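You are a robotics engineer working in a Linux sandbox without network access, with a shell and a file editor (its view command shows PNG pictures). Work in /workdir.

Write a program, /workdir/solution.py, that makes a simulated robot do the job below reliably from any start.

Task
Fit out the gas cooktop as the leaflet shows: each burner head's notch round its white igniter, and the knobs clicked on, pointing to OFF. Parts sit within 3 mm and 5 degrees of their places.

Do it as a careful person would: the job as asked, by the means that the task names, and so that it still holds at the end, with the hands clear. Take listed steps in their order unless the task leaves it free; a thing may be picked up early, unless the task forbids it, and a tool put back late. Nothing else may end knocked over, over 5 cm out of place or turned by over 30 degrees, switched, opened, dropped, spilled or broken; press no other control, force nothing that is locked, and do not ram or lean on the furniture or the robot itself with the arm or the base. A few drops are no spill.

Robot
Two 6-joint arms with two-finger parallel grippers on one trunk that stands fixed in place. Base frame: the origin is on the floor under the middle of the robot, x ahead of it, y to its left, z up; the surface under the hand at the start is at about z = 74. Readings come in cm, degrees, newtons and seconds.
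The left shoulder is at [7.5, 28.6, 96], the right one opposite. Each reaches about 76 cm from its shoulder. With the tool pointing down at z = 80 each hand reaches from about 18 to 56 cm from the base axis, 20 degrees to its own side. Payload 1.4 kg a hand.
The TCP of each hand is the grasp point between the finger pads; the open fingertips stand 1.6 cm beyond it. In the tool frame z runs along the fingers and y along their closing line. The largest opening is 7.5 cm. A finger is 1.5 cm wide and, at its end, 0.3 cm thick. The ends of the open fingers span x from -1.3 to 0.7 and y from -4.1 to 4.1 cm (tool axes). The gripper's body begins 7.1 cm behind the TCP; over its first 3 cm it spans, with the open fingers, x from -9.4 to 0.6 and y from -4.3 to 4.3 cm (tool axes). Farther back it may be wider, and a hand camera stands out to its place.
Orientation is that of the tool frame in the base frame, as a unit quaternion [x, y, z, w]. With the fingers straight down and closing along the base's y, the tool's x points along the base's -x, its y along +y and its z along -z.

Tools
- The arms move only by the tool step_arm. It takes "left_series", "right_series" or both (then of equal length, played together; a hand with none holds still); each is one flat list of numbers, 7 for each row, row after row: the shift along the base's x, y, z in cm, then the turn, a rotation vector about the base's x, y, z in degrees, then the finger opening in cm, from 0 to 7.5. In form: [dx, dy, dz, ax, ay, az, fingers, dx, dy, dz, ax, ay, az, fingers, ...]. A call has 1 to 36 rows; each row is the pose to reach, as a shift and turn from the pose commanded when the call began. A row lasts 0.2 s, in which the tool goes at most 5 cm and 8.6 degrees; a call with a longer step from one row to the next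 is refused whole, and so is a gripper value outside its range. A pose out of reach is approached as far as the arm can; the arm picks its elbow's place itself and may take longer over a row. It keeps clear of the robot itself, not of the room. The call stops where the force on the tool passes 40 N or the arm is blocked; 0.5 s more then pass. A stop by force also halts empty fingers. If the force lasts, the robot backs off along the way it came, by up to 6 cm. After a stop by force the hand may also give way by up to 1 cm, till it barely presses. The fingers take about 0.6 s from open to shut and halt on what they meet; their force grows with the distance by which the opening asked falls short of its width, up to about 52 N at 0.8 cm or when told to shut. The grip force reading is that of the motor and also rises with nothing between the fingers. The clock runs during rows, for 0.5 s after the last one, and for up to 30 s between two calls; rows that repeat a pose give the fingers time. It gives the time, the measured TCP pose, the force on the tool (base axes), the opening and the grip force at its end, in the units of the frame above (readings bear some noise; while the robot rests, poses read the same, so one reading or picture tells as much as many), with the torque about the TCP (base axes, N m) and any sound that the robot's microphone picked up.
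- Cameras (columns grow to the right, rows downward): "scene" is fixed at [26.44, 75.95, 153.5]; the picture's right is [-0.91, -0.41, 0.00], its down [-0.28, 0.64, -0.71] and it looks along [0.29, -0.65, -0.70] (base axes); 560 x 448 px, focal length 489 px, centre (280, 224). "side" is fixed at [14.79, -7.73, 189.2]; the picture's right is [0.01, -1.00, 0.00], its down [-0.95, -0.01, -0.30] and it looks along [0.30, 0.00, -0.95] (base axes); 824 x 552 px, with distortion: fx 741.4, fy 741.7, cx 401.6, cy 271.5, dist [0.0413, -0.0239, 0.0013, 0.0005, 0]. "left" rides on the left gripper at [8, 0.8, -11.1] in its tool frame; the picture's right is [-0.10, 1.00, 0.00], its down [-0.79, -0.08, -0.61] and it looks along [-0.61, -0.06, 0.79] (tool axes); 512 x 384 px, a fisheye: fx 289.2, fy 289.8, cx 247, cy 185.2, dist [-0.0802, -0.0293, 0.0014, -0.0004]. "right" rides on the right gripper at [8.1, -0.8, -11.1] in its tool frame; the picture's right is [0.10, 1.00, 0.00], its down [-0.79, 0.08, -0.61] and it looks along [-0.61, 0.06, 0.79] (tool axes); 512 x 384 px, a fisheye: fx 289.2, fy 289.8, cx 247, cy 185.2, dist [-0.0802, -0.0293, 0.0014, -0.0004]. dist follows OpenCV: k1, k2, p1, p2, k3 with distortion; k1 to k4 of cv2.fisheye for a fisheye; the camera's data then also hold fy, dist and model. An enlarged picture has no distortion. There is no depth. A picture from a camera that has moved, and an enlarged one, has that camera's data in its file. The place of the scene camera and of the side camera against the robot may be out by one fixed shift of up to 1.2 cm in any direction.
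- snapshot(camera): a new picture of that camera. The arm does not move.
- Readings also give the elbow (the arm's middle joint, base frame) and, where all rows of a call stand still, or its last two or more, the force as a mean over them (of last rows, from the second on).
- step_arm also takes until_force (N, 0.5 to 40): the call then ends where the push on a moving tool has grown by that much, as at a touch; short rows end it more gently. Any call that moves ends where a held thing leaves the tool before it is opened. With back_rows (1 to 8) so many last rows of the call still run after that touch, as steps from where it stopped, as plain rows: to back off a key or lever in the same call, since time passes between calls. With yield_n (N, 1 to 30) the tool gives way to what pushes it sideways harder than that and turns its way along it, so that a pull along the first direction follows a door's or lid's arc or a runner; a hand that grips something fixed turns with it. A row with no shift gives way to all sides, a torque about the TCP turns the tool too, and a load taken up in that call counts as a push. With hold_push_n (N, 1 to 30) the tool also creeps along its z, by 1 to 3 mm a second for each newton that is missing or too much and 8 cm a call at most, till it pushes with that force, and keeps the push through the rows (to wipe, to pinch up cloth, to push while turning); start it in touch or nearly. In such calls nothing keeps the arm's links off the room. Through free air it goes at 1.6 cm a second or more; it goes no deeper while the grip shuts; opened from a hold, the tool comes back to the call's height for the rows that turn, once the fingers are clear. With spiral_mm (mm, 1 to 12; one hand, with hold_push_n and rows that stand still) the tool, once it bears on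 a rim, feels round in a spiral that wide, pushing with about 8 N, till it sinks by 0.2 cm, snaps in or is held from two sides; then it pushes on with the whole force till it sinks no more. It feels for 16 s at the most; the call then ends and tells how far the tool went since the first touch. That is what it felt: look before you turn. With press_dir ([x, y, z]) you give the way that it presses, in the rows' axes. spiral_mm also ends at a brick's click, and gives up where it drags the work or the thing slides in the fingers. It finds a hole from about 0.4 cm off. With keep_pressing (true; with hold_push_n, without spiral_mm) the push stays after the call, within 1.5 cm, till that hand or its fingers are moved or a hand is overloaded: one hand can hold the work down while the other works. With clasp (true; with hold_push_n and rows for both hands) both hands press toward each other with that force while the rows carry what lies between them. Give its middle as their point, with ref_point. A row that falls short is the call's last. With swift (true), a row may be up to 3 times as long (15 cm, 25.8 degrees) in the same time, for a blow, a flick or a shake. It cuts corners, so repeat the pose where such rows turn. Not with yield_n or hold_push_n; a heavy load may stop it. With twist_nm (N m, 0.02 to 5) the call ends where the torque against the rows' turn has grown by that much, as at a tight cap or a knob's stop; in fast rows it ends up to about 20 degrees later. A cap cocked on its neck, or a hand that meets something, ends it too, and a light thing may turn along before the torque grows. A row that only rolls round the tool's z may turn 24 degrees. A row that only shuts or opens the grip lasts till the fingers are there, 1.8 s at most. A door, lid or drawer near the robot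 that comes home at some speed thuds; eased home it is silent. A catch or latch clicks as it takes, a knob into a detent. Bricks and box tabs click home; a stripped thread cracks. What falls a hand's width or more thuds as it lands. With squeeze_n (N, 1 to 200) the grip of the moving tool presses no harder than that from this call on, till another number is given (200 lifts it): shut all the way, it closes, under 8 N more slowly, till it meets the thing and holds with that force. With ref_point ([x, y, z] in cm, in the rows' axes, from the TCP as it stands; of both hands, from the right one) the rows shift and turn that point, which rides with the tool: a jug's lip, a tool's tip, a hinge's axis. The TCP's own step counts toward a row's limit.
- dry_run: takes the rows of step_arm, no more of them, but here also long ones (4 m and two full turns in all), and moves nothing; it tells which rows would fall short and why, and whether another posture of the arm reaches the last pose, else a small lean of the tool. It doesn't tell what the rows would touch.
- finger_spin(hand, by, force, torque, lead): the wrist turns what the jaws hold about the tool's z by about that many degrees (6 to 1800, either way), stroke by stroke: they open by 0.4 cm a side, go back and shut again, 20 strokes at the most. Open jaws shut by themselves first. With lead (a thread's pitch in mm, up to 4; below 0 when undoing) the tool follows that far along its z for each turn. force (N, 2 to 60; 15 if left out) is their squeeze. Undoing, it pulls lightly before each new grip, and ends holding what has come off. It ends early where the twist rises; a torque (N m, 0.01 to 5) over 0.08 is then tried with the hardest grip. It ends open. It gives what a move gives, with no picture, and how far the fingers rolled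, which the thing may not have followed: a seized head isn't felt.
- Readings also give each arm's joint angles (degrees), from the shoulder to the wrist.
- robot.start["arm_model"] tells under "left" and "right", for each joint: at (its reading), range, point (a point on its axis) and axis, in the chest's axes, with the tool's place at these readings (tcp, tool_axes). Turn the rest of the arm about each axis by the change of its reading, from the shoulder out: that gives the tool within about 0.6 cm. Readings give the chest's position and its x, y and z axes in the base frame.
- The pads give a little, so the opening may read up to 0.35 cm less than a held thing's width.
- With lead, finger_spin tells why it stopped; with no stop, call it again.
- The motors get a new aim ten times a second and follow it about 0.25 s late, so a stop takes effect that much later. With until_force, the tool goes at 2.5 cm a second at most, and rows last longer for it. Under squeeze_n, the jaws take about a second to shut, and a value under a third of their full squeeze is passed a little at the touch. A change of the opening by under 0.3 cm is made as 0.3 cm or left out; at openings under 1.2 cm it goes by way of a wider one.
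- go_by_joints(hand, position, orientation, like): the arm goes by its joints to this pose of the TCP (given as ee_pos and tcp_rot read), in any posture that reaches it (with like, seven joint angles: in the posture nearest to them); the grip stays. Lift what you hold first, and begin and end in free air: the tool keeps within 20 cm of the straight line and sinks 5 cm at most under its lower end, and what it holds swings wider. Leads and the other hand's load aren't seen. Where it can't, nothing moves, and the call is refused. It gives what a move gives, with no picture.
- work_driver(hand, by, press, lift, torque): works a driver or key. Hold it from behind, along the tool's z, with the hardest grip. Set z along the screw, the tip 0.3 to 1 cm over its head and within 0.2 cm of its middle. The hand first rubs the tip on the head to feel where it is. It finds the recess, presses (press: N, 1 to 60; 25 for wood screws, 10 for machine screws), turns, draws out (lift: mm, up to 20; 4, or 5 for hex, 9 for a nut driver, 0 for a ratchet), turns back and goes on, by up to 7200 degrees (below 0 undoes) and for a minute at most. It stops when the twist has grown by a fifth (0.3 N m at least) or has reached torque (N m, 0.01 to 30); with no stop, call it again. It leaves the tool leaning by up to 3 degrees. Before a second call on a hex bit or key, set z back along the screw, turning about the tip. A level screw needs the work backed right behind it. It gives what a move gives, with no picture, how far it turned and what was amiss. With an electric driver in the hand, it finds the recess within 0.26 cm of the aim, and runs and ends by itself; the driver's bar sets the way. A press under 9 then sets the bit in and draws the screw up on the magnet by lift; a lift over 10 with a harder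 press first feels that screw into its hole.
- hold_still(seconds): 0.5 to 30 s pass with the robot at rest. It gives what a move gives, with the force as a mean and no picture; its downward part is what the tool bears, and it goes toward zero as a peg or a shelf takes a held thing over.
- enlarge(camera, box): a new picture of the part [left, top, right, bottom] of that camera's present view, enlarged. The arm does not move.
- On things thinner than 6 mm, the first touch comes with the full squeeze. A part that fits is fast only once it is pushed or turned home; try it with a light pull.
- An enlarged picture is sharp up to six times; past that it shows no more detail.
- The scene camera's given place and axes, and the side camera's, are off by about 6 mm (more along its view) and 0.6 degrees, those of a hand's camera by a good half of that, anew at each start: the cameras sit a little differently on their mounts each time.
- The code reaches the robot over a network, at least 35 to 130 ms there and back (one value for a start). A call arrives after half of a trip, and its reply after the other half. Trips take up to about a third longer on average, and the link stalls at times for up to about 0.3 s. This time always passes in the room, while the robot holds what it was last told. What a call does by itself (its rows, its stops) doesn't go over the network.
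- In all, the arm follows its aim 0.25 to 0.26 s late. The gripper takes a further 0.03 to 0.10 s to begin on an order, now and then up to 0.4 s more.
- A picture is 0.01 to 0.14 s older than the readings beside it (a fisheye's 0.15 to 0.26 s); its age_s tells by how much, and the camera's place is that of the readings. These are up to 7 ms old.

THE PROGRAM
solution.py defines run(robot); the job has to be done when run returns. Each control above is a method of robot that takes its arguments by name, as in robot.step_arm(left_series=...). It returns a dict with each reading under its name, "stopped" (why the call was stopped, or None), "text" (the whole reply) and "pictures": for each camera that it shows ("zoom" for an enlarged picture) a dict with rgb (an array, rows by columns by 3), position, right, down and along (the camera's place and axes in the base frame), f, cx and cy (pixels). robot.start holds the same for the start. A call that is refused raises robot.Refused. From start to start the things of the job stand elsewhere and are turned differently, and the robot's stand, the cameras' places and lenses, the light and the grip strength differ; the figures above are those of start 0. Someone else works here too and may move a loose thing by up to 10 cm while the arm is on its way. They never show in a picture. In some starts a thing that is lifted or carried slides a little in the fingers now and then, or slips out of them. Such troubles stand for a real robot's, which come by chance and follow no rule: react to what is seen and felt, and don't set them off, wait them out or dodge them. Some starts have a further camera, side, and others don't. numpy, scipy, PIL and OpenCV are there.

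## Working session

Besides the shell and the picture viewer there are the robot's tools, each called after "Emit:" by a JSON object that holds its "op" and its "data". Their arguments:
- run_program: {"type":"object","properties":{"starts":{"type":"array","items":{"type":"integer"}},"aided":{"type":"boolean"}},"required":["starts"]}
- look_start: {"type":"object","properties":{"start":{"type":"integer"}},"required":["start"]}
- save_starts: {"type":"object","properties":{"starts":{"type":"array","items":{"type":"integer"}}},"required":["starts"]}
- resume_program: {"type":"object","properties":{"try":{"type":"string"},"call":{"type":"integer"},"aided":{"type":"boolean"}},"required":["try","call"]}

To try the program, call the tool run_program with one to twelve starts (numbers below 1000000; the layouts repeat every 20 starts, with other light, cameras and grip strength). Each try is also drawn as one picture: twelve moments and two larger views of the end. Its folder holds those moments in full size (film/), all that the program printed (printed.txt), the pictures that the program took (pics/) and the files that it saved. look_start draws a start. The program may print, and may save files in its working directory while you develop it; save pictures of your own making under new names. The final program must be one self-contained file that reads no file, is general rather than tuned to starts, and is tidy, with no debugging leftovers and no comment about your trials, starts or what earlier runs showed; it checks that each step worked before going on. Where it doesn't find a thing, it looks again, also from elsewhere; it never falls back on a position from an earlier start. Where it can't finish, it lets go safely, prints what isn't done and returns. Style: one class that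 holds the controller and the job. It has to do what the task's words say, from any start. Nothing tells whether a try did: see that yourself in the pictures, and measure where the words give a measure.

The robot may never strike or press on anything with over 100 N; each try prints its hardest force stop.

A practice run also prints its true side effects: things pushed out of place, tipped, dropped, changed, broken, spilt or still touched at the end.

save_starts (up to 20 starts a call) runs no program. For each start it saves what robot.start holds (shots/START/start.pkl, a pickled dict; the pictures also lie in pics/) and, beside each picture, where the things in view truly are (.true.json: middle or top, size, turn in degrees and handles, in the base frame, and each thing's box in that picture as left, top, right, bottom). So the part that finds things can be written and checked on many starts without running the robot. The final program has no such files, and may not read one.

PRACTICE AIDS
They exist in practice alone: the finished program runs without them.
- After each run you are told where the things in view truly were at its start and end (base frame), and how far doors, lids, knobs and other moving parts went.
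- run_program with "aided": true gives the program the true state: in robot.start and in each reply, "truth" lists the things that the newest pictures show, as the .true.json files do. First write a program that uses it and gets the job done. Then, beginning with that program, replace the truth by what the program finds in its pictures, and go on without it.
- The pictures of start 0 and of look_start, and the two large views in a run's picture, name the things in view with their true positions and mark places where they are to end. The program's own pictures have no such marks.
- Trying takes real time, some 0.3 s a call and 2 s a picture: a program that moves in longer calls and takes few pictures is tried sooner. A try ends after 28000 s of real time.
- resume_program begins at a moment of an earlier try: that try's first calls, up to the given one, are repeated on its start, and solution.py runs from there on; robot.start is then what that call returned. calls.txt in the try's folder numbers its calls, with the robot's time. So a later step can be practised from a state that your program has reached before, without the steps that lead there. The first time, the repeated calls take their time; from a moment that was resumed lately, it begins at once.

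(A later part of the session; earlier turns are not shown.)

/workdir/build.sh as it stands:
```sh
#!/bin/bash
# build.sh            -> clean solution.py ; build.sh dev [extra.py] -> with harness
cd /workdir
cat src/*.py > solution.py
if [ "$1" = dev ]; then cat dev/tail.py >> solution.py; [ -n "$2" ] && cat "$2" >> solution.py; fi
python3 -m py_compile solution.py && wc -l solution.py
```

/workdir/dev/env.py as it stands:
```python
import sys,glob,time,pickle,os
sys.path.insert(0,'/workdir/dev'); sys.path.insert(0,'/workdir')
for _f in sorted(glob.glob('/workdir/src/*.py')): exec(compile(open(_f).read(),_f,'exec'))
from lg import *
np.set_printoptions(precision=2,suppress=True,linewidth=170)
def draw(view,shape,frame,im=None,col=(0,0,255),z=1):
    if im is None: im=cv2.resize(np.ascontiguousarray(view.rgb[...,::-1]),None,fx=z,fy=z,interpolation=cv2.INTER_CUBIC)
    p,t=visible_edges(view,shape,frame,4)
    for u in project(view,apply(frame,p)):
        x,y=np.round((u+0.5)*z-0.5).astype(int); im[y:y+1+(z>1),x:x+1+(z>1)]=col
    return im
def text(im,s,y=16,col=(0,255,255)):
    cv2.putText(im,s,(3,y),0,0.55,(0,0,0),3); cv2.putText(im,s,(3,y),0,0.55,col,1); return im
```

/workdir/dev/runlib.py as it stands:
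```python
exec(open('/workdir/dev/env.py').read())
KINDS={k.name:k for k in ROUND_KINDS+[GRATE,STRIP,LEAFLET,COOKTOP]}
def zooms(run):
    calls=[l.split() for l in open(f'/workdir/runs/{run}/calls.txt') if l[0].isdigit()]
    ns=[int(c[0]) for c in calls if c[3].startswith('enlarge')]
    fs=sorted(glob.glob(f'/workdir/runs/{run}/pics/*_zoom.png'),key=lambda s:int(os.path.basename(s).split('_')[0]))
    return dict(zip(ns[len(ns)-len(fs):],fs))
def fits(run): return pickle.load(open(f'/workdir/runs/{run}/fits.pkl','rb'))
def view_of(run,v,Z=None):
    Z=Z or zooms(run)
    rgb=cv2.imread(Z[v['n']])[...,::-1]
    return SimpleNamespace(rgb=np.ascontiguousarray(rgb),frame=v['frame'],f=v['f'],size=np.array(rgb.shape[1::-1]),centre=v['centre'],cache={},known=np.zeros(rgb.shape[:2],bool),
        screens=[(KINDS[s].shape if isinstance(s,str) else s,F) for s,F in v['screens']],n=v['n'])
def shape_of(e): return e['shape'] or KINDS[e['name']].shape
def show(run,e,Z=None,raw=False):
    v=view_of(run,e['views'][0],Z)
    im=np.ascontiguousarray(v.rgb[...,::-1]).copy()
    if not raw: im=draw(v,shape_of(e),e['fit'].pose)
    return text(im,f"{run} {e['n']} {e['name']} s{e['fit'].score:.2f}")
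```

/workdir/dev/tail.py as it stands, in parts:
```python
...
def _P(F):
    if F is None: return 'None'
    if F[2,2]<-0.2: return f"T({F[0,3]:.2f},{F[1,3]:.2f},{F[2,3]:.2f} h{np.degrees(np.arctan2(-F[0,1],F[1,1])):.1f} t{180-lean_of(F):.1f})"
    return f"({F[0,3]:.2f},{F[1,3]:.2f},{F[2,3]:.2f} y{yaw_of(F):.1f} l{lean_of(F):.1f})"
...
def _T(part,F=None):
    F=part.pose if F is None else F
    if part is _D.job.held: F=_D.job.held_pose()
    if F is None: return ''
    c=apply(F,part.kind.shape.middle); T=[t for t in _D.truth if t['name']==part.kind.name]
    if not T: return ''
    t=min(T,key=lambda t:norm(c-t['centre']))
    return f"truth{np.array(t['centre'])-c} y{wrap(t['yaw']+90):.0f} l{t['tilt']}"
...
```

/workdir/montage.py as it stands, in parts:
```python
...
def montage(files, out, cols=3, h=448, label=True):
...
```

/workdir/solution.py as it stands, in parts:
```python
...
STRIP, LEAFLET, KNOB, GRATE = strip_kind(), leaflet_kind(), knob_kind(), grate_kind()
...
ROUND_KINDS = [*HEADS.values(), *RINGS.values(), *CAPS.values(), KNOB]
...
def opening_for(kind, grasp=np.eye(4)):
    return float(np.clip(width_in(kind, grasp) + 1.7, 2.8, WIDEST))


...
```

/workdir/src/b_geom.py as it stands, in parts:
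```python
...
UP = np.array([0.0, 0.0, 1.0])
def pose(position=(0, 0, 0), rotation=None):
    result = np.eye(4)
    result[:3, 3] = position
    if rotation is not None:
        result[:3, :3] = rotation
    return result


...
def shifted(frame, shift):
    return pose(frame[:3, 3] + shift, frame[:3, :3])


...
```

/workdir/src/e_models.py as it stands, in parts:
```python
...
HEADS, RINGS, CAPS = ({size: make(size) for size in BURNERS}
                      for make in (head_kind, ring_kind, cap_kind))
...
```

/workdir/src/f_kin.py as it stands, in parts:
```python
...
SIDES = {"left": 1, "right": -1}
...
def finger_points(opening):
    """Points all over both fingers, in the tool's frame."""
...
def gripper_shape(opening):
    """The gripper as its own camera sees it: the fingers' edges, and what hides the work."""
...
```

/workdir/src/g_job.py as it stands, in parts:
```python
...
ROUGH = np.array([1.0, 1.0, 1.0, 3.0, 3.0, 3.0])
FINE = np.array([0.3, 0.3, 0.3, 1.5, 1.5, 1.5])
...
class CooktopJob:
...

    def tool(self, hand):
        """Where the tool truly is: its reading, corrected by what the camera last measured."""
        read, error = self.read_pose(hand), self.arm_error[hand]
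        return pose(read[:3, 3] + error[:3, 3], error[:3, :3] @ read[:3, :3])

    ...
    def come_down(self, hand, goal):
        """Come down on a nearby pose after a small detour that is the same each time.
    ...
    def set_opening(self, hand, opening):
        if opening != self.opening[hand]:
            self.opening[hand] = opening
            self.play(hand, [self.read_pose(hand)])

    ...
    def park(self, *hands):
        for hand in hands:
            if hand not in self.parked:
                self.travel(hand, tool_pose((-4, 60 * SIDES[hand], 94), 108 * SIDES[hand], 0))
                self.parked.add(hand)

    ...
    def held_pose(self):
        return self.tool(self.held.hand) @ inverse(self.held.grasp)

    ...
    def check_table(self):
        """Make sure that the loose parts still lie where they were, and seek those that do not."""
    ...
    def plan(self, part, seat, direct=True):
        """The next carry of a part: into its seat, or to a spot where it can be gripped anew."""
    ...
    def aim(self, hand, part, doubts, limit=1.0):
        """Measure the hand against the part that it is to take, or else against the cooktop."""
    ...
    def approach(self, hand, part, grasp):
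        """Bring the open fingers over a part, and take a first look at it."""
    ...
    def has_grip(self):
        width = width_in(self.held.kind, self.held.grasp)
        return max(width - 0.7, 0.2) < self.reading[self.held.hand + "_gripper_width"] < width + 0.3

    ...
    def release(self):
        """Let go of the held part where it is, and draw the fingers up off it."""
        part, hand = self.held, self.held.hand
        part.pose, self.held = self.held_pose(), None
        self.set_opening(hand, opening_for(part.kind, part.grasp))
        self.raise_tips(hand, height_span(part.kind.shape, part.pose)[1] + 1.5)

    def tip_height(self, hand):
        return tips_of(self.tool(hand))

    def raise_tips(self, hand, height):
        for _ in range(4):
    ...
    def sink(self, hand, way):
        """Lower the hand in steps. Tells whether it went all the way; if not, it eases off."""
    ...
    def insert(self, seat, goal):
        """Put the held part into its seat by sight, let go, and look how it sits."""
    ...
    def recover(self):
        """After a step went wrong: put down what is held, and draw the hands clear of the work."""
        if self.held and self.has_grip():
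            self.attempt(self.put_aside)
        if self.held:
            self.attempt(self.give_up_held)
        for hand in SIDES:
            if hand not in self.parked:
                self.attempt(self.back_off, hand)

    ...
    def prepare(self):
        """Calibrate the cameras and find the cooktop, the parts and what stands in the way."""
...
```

View /workdir/tmp/a.png

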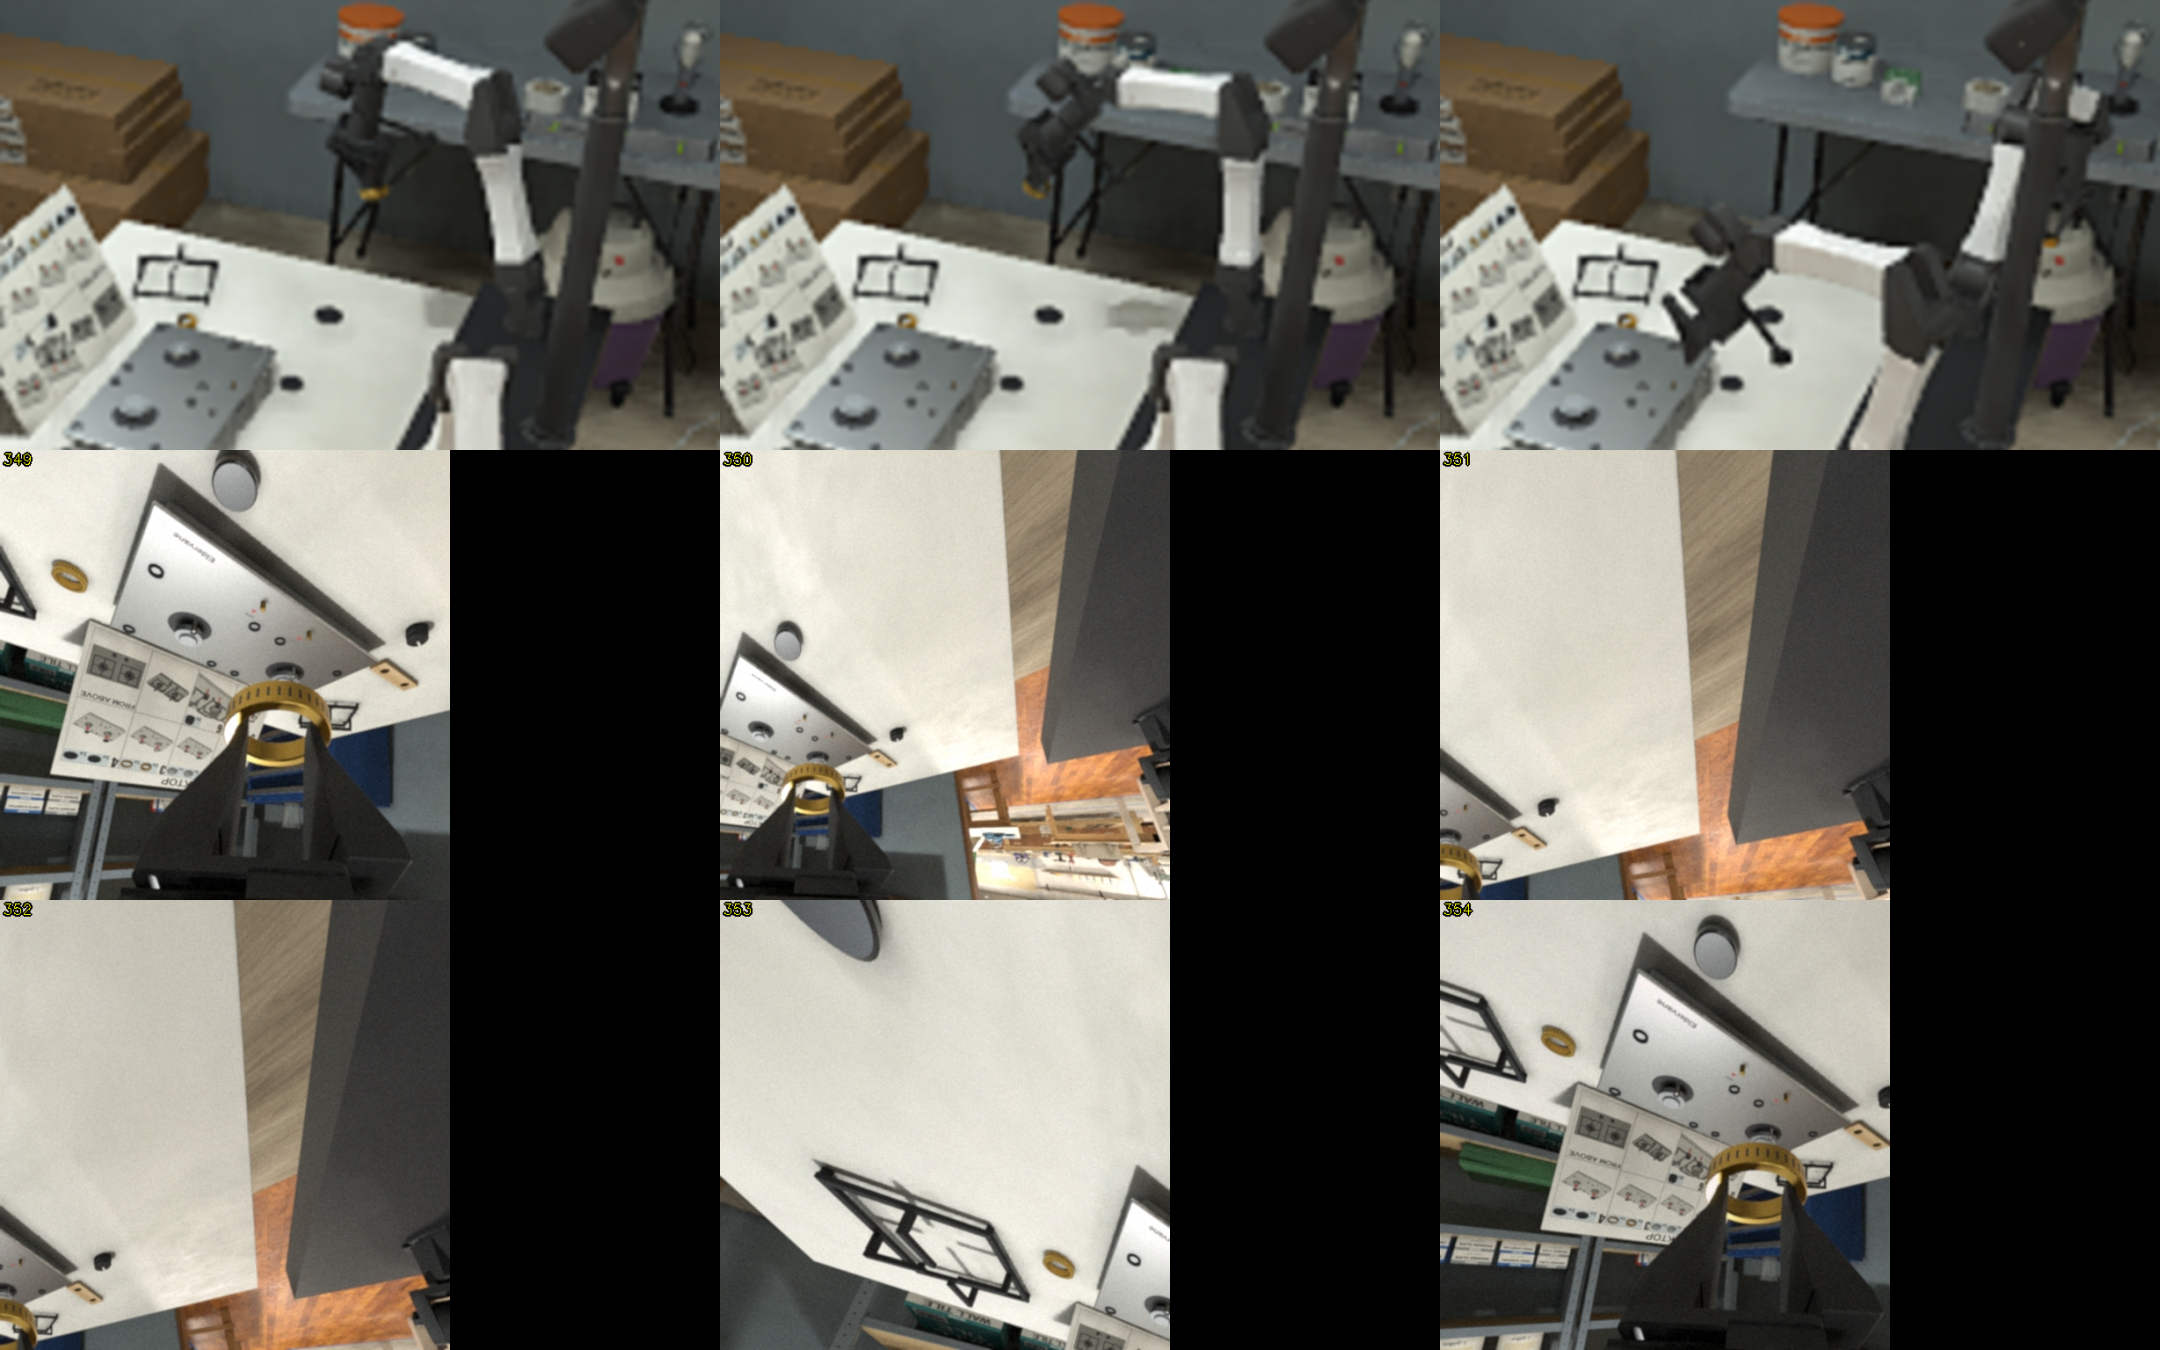

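```bash
cd /workdir && grep -h "left the tool" runs/02[3-8]*/notes.txt | grep "~" | sed -E 's/.*\] *~(.) n([0-9]+).* (w[0-9.]+\/[-0-9.]+) .*stopped in (row [0-9]+).*/\3 \4/' | sort | uniq -c | sort -k2 | head -80; grep -h -A6 "give_up_held" runs/028*/notes.txt | cut -c1-170 | head -60
```

```text
      1 w0.0/0.1 row 3
      1 w0.0/12.1 row 5
      1 w0.0/30.6 row 2
      1 w0.0/32.4 row 7
      1 w0.0/34.8 row 6
      1 w0.0/37.4 row 4
      1 w0.0/38.0 row 6
      1 w0.0/38.1 row 5
      1 w0.0/38.8 row 8
      1 w0.0/39.8 row 3
      1 w0.0/40.2 row 5
      1 w0.0/40.3 row 4
      1 w0.0/41.5 row 7
      1 w0.0/41.8 row 4
      1 w0.0/41.8 row 7
      1 w0.0/41.9 row 4
      1 w0.0/41.9 row 5
      1 w0.0/42.0 row 5
      1 w0.0/42.2 row 10
      1 w0.0/42.6 row 4
      1 w0.0/42.9 row 24
      1 w0.0/43.4 row 5
      1 w0.0/43.8 row 13
      1 w0.0/44.4 row 16
      1 w0.0/44.6 row 7
      1 w0.0/44.7 row 1
      1 w0.0/44.7 row 5
      1 w0.0/44.8 row 10
      1 w0.0/45.2 row 4
      1 w0.0/45.2 row 5
      1 w0.0/45.8 row 7
      1 w0.94/0.0 row 4
      1 w2.87/0.0 row 4
[150]   give_up_held
[151]    ~l n3 d[0.   0.   4.89] r0.0 got[-0.02  0.09  4.8 ] F[-1.4  0.6 -1. ] w0.0/44.7   
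[151]  check_table
[152]   unconfirmed [('small burner head', '(38.58,20.41,77.77 y-52.4 l0.9)', True)]
[152]   travel left T(-4.00,60.00,94.00 h108.0 t0.0)
[153]     ~l n25 d[-39.61  40.38   8.75] r96.4 got[-39.72  40.39   8.76] F[ 0.  -0.5 -0.4] w0.0/44.7   
[154]     ~l n2 d[-2.63 -0.83  0.36] r4.0 got[-2.58 -0.78  0.56] F[ 0.  -1.9 -0.2] w0.0/44.2   
--
[233]   give_up_held
[234]    ~r n3 d[0. 0. 4.] r0.0 got[-0.03 -0.04  3.68] F[-0.3 -0.3 -0.6] w0.0/42.3   
[234]  check_table
[235]   unconfirmed [('large flame ring', '(39.92,-17.97,75.54 y-30.5 l0.1)', True)]
[235]   travel right T(-4.00,-60.00,94.00 h-108.0 t0.0)
[236]     ~r n25 d[-34.63 -43.21  10.99] r86.8 got[-34.47 -43.13  11.24] F[ 0.4  1.8 -0.7] w0.0/41.7   
[237]     ~r n4 d[-8.64  0.97  1.57] r12.4 got[-8.81  0.82  1.61] F[ 0.8  2.1 -0.9] w0.0/42.0   
--
[315]   give_up_held
[316]    ~r n3 d[0.   0.   4.01] r0.0 got[-0.05  0.05  3.72] F[ 0.7 -0.2 -0.2] w0.0/44.6   
[316]  check_table
[317]   unconfirmed [('large burner cap', '(40.20,-11.86,76.92 y-19.7 l0.3)', True)]
[317]   travel right T(-4.00,-60.00,94.00 h-108.0 t0.0)
[318]     ~r n25 d[-26.28 -51.08   8.61] r71.4 got[-26.47 -51.25   8.9 ] F[ 0.6  0.  -0.7] w0.0/44.6   
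[319]     ~r n8 d[-17.1    2.25   2.51] r21.0 got[-16.76   2.23   2.77] F[0.4 0.1 0.2] w0.0/44.4   
--
[220]   give_up_held
[221]    ~r n3 d[0.   0.   4.06] r0.0 got[-0.09  0.03  3.8 ] F[ 0.2 -0.3  0. ] w0.0/43.0   
[221]  check_table
[223]   unconfirmed [('small flame ring', '(54.04,-19.07,83.17 y58.6 l1.4)', True)]
[223]   travel right T(-4.00,-60.00,94.00 h-108.0 t0.0)
[224]     ~r n25 d[-40.22 -41.52   3.79] r75.6 got[-40.2  -41.65   4.04] F[-0.7  1.2 -0.1] w0.0/43.0   
[225]     ~r n7 d[-17.19   0.54   1.34] r26.9 got[-17.11   0.62   1.41] F[ 0.1  1.2 -1.2] w0.0/42.9   
--
[306]   give_up_held
[307]    ~r n3 d[0.   0.   3.95] r0.0 got[ 0.01 -0.02  3.68] F[-0.7 -0.7 -0.6] w0.0/43.4   
[307]  check_table
[309]   unconfirmed [('small burner cap', '(58.58,-24.08,82.95 y0.2 l0.3)', True)]
[309]   travel right T(-4.00,-60.00,94.00 h-108.0 t0.0)
[310]     ~r n25 d[-43.79 -37.65   3.62] r80.3 got[-43.79 -37.67   3.87] F[-0.6  0.9  0.5] w0.0/43.0   
[311]     ~r n8 d[-18.48   1.2    1.5 ] r33.2 got[-18.48   1.18   1.47] F[-0.2  0.6  0.6] w0.0/43.3   
--
[324]   give_up_held
[325]    ~r n3 d[0.   0.   4.13] r0.0 got[0.02 0.01 3.88] F[-0.3  0.3  0. ] w0.0/41.1   
[325]  check_table
[327]   unconfirmed [('small burner cap', '(58.42,-23.34,83.01 y-144.0 l0.1)', True)]
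[327]   travel right T(-4.00,-60.00,94.00 h-108.0 t0.0)
[328]     ~r n25 d[-40.17 -40.03   3.45] r118.4 got[-40.18 -40.11   3.67] F[-0.4  0.8 -1.5] w0.0/41.5   
[329]     ~r n11 d[-22.16   3.26   1.73] r59.4 got[-22.07   3.33   1.79] F[0.8 0.7 0. ] w0.0/42.0   
--
[63]   give_up_held
[63]    sink left 20
[64]      ~l n2 d[ 0.   0.  -0.5] r0.0 got[ 0.01 -0.01 -0.36] F[ 0.3 -0.1 -0.1] w0.0/37.6   
[65]      ~l n2 d[ 0.   0.  -0.5] r0.0 got[-0.08  0.01 -0.56] F[ 0.4 -0.7  0.6] w0.0/37.1   
[66]      ~l n2 d[ 0.   0.  -0.5] r0.0 got[-0.08  0.02 -0.52] F[-0.7  0.4  0.8] w0.0/38.1   
[67]      ~l n2 d[ 0.   0.  -0.5] r0.0 got[ 0.12 -0.02 -0.52] F[-0.3  0.3  0.1] w0.0/37.1   
[68]      ~l n2 d[ 0.   0.  -0.5] r0.0 got[ 0.    0.06 -0.51] F[ 0.2  0.4 -0.7] w0.0/37.1   
--
[217]   give_up_held
[218]    ~r n3 d[0.   0.   4.09] r0.0 got[-0.05 -0.04  3.87] F[ 0.  -0.1 -0.2] w0.0/35.3   
[218]  check_table
[219]   unconfirmed [('small burner cap', '(58.24,-36.87,83.30 y0.2 l0.5)', True)]
```

```bash
cd /workdir && grep -h -A1 "] *release" runs/02[3-8]*/notes.txt | grep "~" | sed -E 's/.* w([0-9.]+)\/([-0-9.]+).*/\1/' | awk '{printf "%.1f\n",$1}' | sort -n | uniq -c; grep -n "_gripper_width" src/g_job.py; python3 - <<'E'
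import sys; sys.path.insert(0,'/workdir')
from solution import *
print({k.name:opening_for(k) for k in ROUND_KINDS+[GRATE]})
E
```

```text
     63 2.8
      1 3.0
      6 5.2
     83 5.3
      1 5.4
      1 5.8
     29 5.9
     15 6.0
     38 6.1
     36 6.2
      1 6.3
      1 7.0
     34 7.1
      3 7.2
     50 7.3
     41 7.4
      3 7.5
174:        body = np.vstack([finger_points(self.reading[hand + "_gripper_width"]), bulk_points()])
276:            gripper = gripper_shape(self.reading[camera + "_gripper_width"])[1]
304:            fingers = gripper_shape(self.reading[hand + "_gripper_width"])[0]
876:        return max(width - 0.7, 0.2) < self.reading[self.held.hand + "_gripper_width"] < width + 0.3
1039:        if self.reading[part.hand + "_gripper_width"] > 0.2:
{'large burner head': 7.3, 'small burner head': 6.1, 'large flame ring': 7.1000000000000005, 'small flame ring': 5.9, 'large burner cap': 7.4, 'small burner cap': 6.2, 'control knob': 5.3, 'burner grate': 2.8}
```

```bash
cd /workdir && python3 - <<'E'
exec(open('/workdir/dev/runlib.py').read())
run='029_start5005'
Z=zooms(run)
calls=[l.split() for l in open(f'/workdir/runs/{run}/calls.txt') if l[0].isdigit()]
print([(int(c[0]),c[3][0]) for c in calls if 484<int(c[0])<575])
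E
```

```text
[(485, 'e'), (486, 'e'), (487, 'e'), (488, 'e'), (489, 'e'), (490, 'e'), (491, 'e'), (492, 's'), (493, 's'), (494, 's'), (495, 's'), (496, 'e'), (497, 'e'), (498, 'e'), (499, 'e'), (500, 'e'), (501, 'e'), (502, 'e'), (503, 'e'), (504, 'e'), (505, 'e'), (506, 'e'), (507, 'e'), (508, 'e'), (509, 'e'), (510, 'e'), (511, 'e'), (512, 'e'), (513, 'e'), (514, 'e'), (515, 'e'), (516, 'e'), (517, 'e'), (518, 's'), (519, 'e'), (520, 'e'), (521, 'e'), (522, 'e'), (523, 'e'), (524, 'e'), (525, 'e'), (526, 'e'), (527, 'e'), (528, 'e'), (529, 'e'), (530, 'e'), (531, 'e'), (532, 'e'), (533, 'e'), (534, 'e'), (535, 'e'), (536, 'e'), (537, 'e'), (538, 'e'), (539, 'e'), (540, 'e'), (541, 'e'), (542, 'e'), (543, 'e'), (544, 'e'), (545, 'e'), (546, 'e'), (547, 'e'), (548, 'e'), (549, 'e'), (550, 'e'), (551, 'e'), (552, 'e'), (553, 'e'), (554, 'e'), (555, 'e'), (556, 'e'), (557, 'e'), (558, 'e'), (559, 'e'), (560, 'e'), (561, 'e'), (562, 'e'), (563, 'e'), (564, 'e'), (565, 'e'), (566, 'e'), (567, 'e'), (568, 'e'), (569, 's'), (570, 's'), (571, 'e'), (572, 'e'), (573, 'e'), (574, 'e')]
```

```bash
cd /workdir && python3 - <<'E'
exec(open('/workdir/dev/runlib.py').read())
run='029_start5005'
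Z=zooms(run)
calls=[l.split() for l in open(f'/workdir/runs/{run}/calls.txt') if l[0].isdigit()]
print(' '.join(f"{c[0]}{c[3][0]}" for c in calls if 1076<int(c[0])<1377))
E
```

```text
1077e 1078e 1079e 1080e 1081e 1082e 1083e 1084e 1085e 1086e 1087e 1088e 1089e 1090e 1091e 1092e 1093e 1094e 1095e 1096e 1097e 1098e 1099e 1100s 1101s 1102s 1103e 1104e 1105e 1106e 1107e 1108e 1109e 1110e 1111e 1112e 1113e 1114e 1115e 1116e 1117e 1118e 1119e 1120e 1121s 1122s 1123s 1124e 1125e 1126e 1127e 1128e 1129e 1130e 1131e 1132e 1133e 1134e 1135e 1136e 1137e 1138e 1139e 1140e 1141e 1142e 1143e 1144e 1145s 1146s 1147e 1148s 1149e 1150s 1151e 1152s 1153e 1154s 1155e 1156s 1157s 1158s 1159e 1160s 1161s 1162e 1163e 1164s 1165s 1166e 1167e 1168e 1169e 1170e 1171e 1172e 1173e 1174e 1175e 1176e 1177e 1178e 1179e 1180e 1181e 1182e 1183e 1184e 1185e 1186e 1187e 1188e 1189e 1190e 1191e 1192e 1193e 1194e 1195e 1196e 1197e 1198e 1199e 1200e 1201e 1202e 1203e 1204e 1205e 1206e 1207e 1208e 1209e 1210e 1211e 1212e 1213e 1214s 1215s 1216s 1217e 1218s 1219e 1220s 1221e 1222s 1223e 1224s 1225s 1226e 1227e 1228s 1229e 1230e 1231s 1232e 1233e 1234s 1235e 1236e 1237s 1238s 1239s 1240s 1241e 1242s 1243s 1244s 1245s 1246s 1247s 1248e 1249e 1250s 1251s 1252s 1253e 1254s 1255e 1256s 1257e 1258s 1259e 1260s 1261s 1262e 1263s 1264s 1265s 1266s 1267e 1268s 1269s 1270s 1271s 1272s 1273s 1274s 1275e 1276s 1277s 1278e 1279e 1280s 1281s 1282s 1283s 1284s 1285s 1286e 1287s 1288e 1289s 1290e 1291s 1292e 1293s 1294e 1295s 1296s 1297e 1298e 1299s 1300e 1301s 1302e 1303e 1304s 1305e 1306s 1307e 1308s 1309s 1310s 1311s 1312e 1313s 1314s 1315s 1316s 1317s 1318s 1319e 1320s 1321s 1322s 1323e 1324e 1325e 1326e 1327e 1328e 1329e 1330e 1331e 1332e 1333e 1334e 1335e 1336e 1337e 1338e 1339e 1340e 1341e 1342e 1343e 1344e 1345e 1346e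 1347e 1348e 1349e 1350e 1351e 1352e 1353e 1354e 1355e 1356e 1357e 1358e 1359e 1360e 1361e 1362e 1363e 1364e 1365e 1366e 1367e 1368e 1369e 1370e 1371e 1372e 1373e 1374e 1375e 1376e
```

```bash
cd /workdir && python3 - <<'E'
exec(open('/workdir/dev/runlib.py').read())
run='029_start5005'
Z=zooms(run)
ims=[text(cv2.imread(Z[n]),f'{n}') for n in (1147,1149,1159,1162,1163,1166,1167,1168,1169,1170,1171,1172)]
montage(ims,'tmp/a.png',4,330)
E
```

```text
(no output)
```

View /workdir/tmp/a.png

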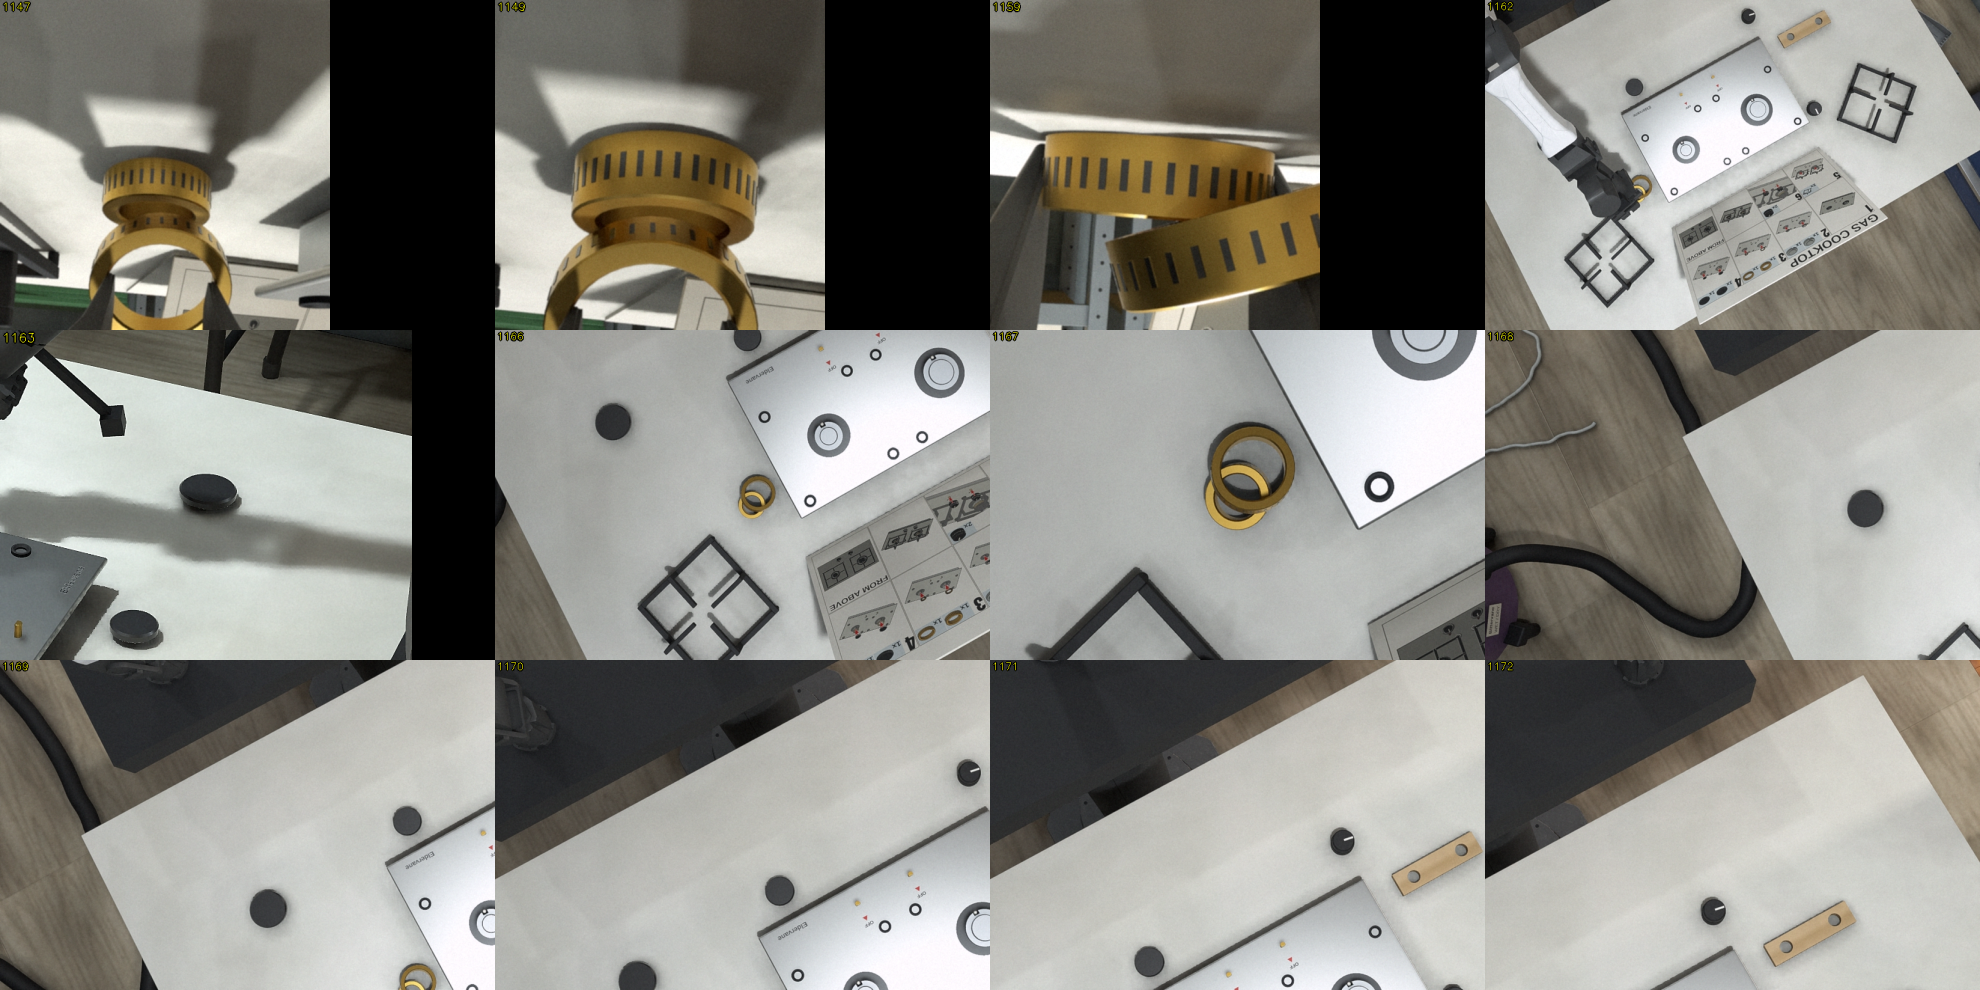

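```bash
cd /workdir && python3 - <<'E'
p='src/g_job.py'
s=open(p).read()
def rep(a,b,n=1):
    global s
    assert s.count(a)==n,(a,s.count(a))
    s=s.replace(a,b)
rep('''    def tool(self, hand):
''','''    def width(self, hand):
        return self.reading[hand + "_gripper_width"]

    def tool(self, hand):
''')
rep('finger_points(self.reading[hand + "_gripper_width"])','finger_points(self.width(hand))')
rep('gripper_shape(self.reading[camera + "_gripper_width"])','gripper_shape(self.width(camera))')
rep('gripper_shape(self.reading[hand + "_gripper_width"])','gripper_shape(self.width(hand))')
rep('self.reading[self.held.hand + "_gripper_width"]','self.width(self.held.hand)')
rep('self.reading[part.hand + "_gripper_width"]','self.width(part.hand)')
rep('''        """Let go of the held part where it is, and draw the fingers up off it."""
        part, hand = self.held, self.held.hand
        part.pose, self.held = self.held_pose(), None
        self.set_opening(hand, opening_for(part.kind, part.grasp))
''','''        """Let go of the held part where it is, and draw the fingers up off it.

        Fingers that are checked as they open, as in a ring's bore, come back halfway to be free.
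        """
        part, hand, gripped = self.held, self.held.hand, self.width(self.held.hand)
        part.pose, self.held = self.held_pose(), None
        self.set_opening(hand, opening_for(part.kind, part.grasp))
        if gripped + 0.6 < self.width(hand) < self.opening[hand] - 0.5:
            self.set_opening(hand, (gripped + self.width(hand)) / 2)
''')
rep('''        """After a step went wrong: put down what is held, and draw the hands clear of the work."""
        if self.held and self.has_grip():
''','''        """After a step went wrong: put down what is held, and draw the hands clear of the work.

        Fingers that have just lost their part need a moment to shut before their width tells so.
        """
        self.reading = self.robot.hold_still(seconds=1.0)
        if self.held and self.has_grip():
''')
open(p,'w').write(s)
E
cat > tmp/dev_bore.py <<'E'


def DEV(job):
    job.prepare()
    for kind in (RINGS['large'], RINGS['small']):
        part=next(p for p in job.parts if p.kind is kind); seat=next(s for s in job.seats if s.kind is kind)
        m=job.plan(part,seat); hand=m.hand
        job.approach(hand,part,m.grasp)
        job.come_down(hand,shifted(part.pose@m.grasp,UP*2.5)); job.aim(hand,part,(FINE,ROUGH))
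        job.set_opening(hand,0.0)
        job.come_down(hand,shifted(part.pose@m.grasp,UP*2.0))
        part.hand,part.grasp=hand,m.grasp; job.held=part
        job.sink(hand,20); job.release(); print('width after release',job.width(hand),job.opening[hand])
        part.lost=part.fallen=True
        job.recover(); job.park(*SIDES); job.check_table(); print(kind.name,_P(part.pose),_T(part))
E
./build.sh dev tmp/dev_bore.py
```

```text
2316 solution.py
```

Emit:
{"op": "run_program", "data": {"starts": [705,706], "aided": true}}

```text
start 705: the program ran to its end; ended at 166 s after 100 calls; force stops 0; side effects: none; picture: runs/030_start705/film.png
truly, at the start (base frame, cm): large burner head middle [53.4, 35.0, 75.3], turned 54.0 degrees; large flame ring middle [52.2, -41.3, 74.7], turned -83.0 degrees; large burner cap middle [43.8, -36.2, 74.7], turned -99.0 degrees; burner grate middle [75.9, 40.6, 76.9], turned 129.0 degrees; small burner head middle [34.0, 19.8, 75.2], turned -18.0 degrees; small flame ring middle [68.4, -23.0, 74.7], turned -173.0 degrees; small burner cap middle [42.4, -11.0, 74.7], turned 30.0 degrees; burner grate middle [76.7, -36.4, 76.9], turned 15.0 degrees; control knob middle [69.4, 26.1, 75.2], turned -93.0 degrees; control knob middle [40.6, 23.5, 75.2], turned -11.0 degrees
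truly, at the end (base frame, cm): large burner head middle [53.4, 35.0, 75.3], turned 54.0 degrees; large flame ring middle [52.1, -41.4, 74.7], turned -82.0 degrees; large burner cap middle [43.8, -36.2, 74.7], turned -99.0 degrees; burner grate middle [75.9, 40.6, 76.9], turned 129.0 degrees; small burner head middle [34.0, 19.8, 75.2], turned -18.0 degrees; small flame ring middle [69.6, -22.7, 74.7], turned -170.0 degrees; small burner cap middle [42.4, -11.0, 74.7], turned 30.0 degrees; burner grate middle [76.7, -36.4, 76.9], turned 15.0 degrees; control knob middle [69.4, 26.1, 75.2], turned -93.0 degrees; control knob middle [40.6, 23.5, 75.2], turned -11.0 degrees
width after release 1.52 1.46
large flame ring (54.01,-40.54,74.00 y0.0 l0.0) truth[-1.91 -0.86  0.05] y8 l0
width after release 5.96 5.9
small flame ring (71.54,-21.82,74.00 y0.0 l0.0) truth[-1.94 -0.88  0.05] y-80 l0

start 706: the program ran to its end; ended at 168 s after 100 calls; force stops 0; side effects: none; picture: runs/030_start706/film.png
truly, at the start (base frame, cm): large burner head middle [41.5, 24.9, 75.3], turned 124.0 degrees; large flame ring middle [32.8, -2.3, 74.7], turned -71.0 degrees; large burner cap middle [47.8, -27.0, 74.7], turned 152.0 degrees; burner grate middle [63.4, 39.5, 76.9], turned 13.0 degrees; small burner head middle [29.1, 7.0, 75.2], turned 91.0 degrees; small flame ring middle [28.6, -22.4, 74.7], turned 111.0 degrees; small burner cap middle [48.4, -39.4, 74.7], turned 143.0 degrees; burner grate middle [69.5, -41.8, 76.9], turned -35.0 degrees; control knob middle [67.8, 23.7, 75.2], turned -16.0 degrees; control knob middle [52.3, 26.4, 75.2], turned 170.0 degrees
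truly, at the end (base frame, cm): large burner head middle [41.5, 24.9, 75.3], turned 124.0 degrees; large flame ring middle [32.3, -2.3, 74.7], turned -66.0 degrees; large burner cap middle [47.8, -27.0, 74.7], turned 152.0 degrees; burner grate middle [63.4, 39.5, 76.9], turned 13.0 degrees; small burner head middle [29.1, 7.0, 75.2], turned 91.0 degrees; small flame ring middle [28.9, -22.3, 74.7], turned 105.0 degrees; small burner cap middle [48.4, -39.4, 74.7], turned 143.0 degrees; burner grate middle [69.5, -41.8, 76.9], turned -35.0 degrees; control knob middle [67.8, 23.7, 75.2], turned -16.0 degrees; control knob middle [52.3, 26.4, 75.2], turned 170.0 degrees
width after release 1.57 1.535
large flame ring (32.62,-1.72,74.00 y-72.0 l0.0) truth[-0.32 -0.58  0.05] y24 l0
width after release 0.77 0.85
small flame ring (29.26,-21.66,74.00 y-0.0 l0.0) truth[-0.36 -0.64  0.05] y-165 l0
```

```bash
cd /workdir && ./build.sh dev
```

```text
2301 solution.py
```

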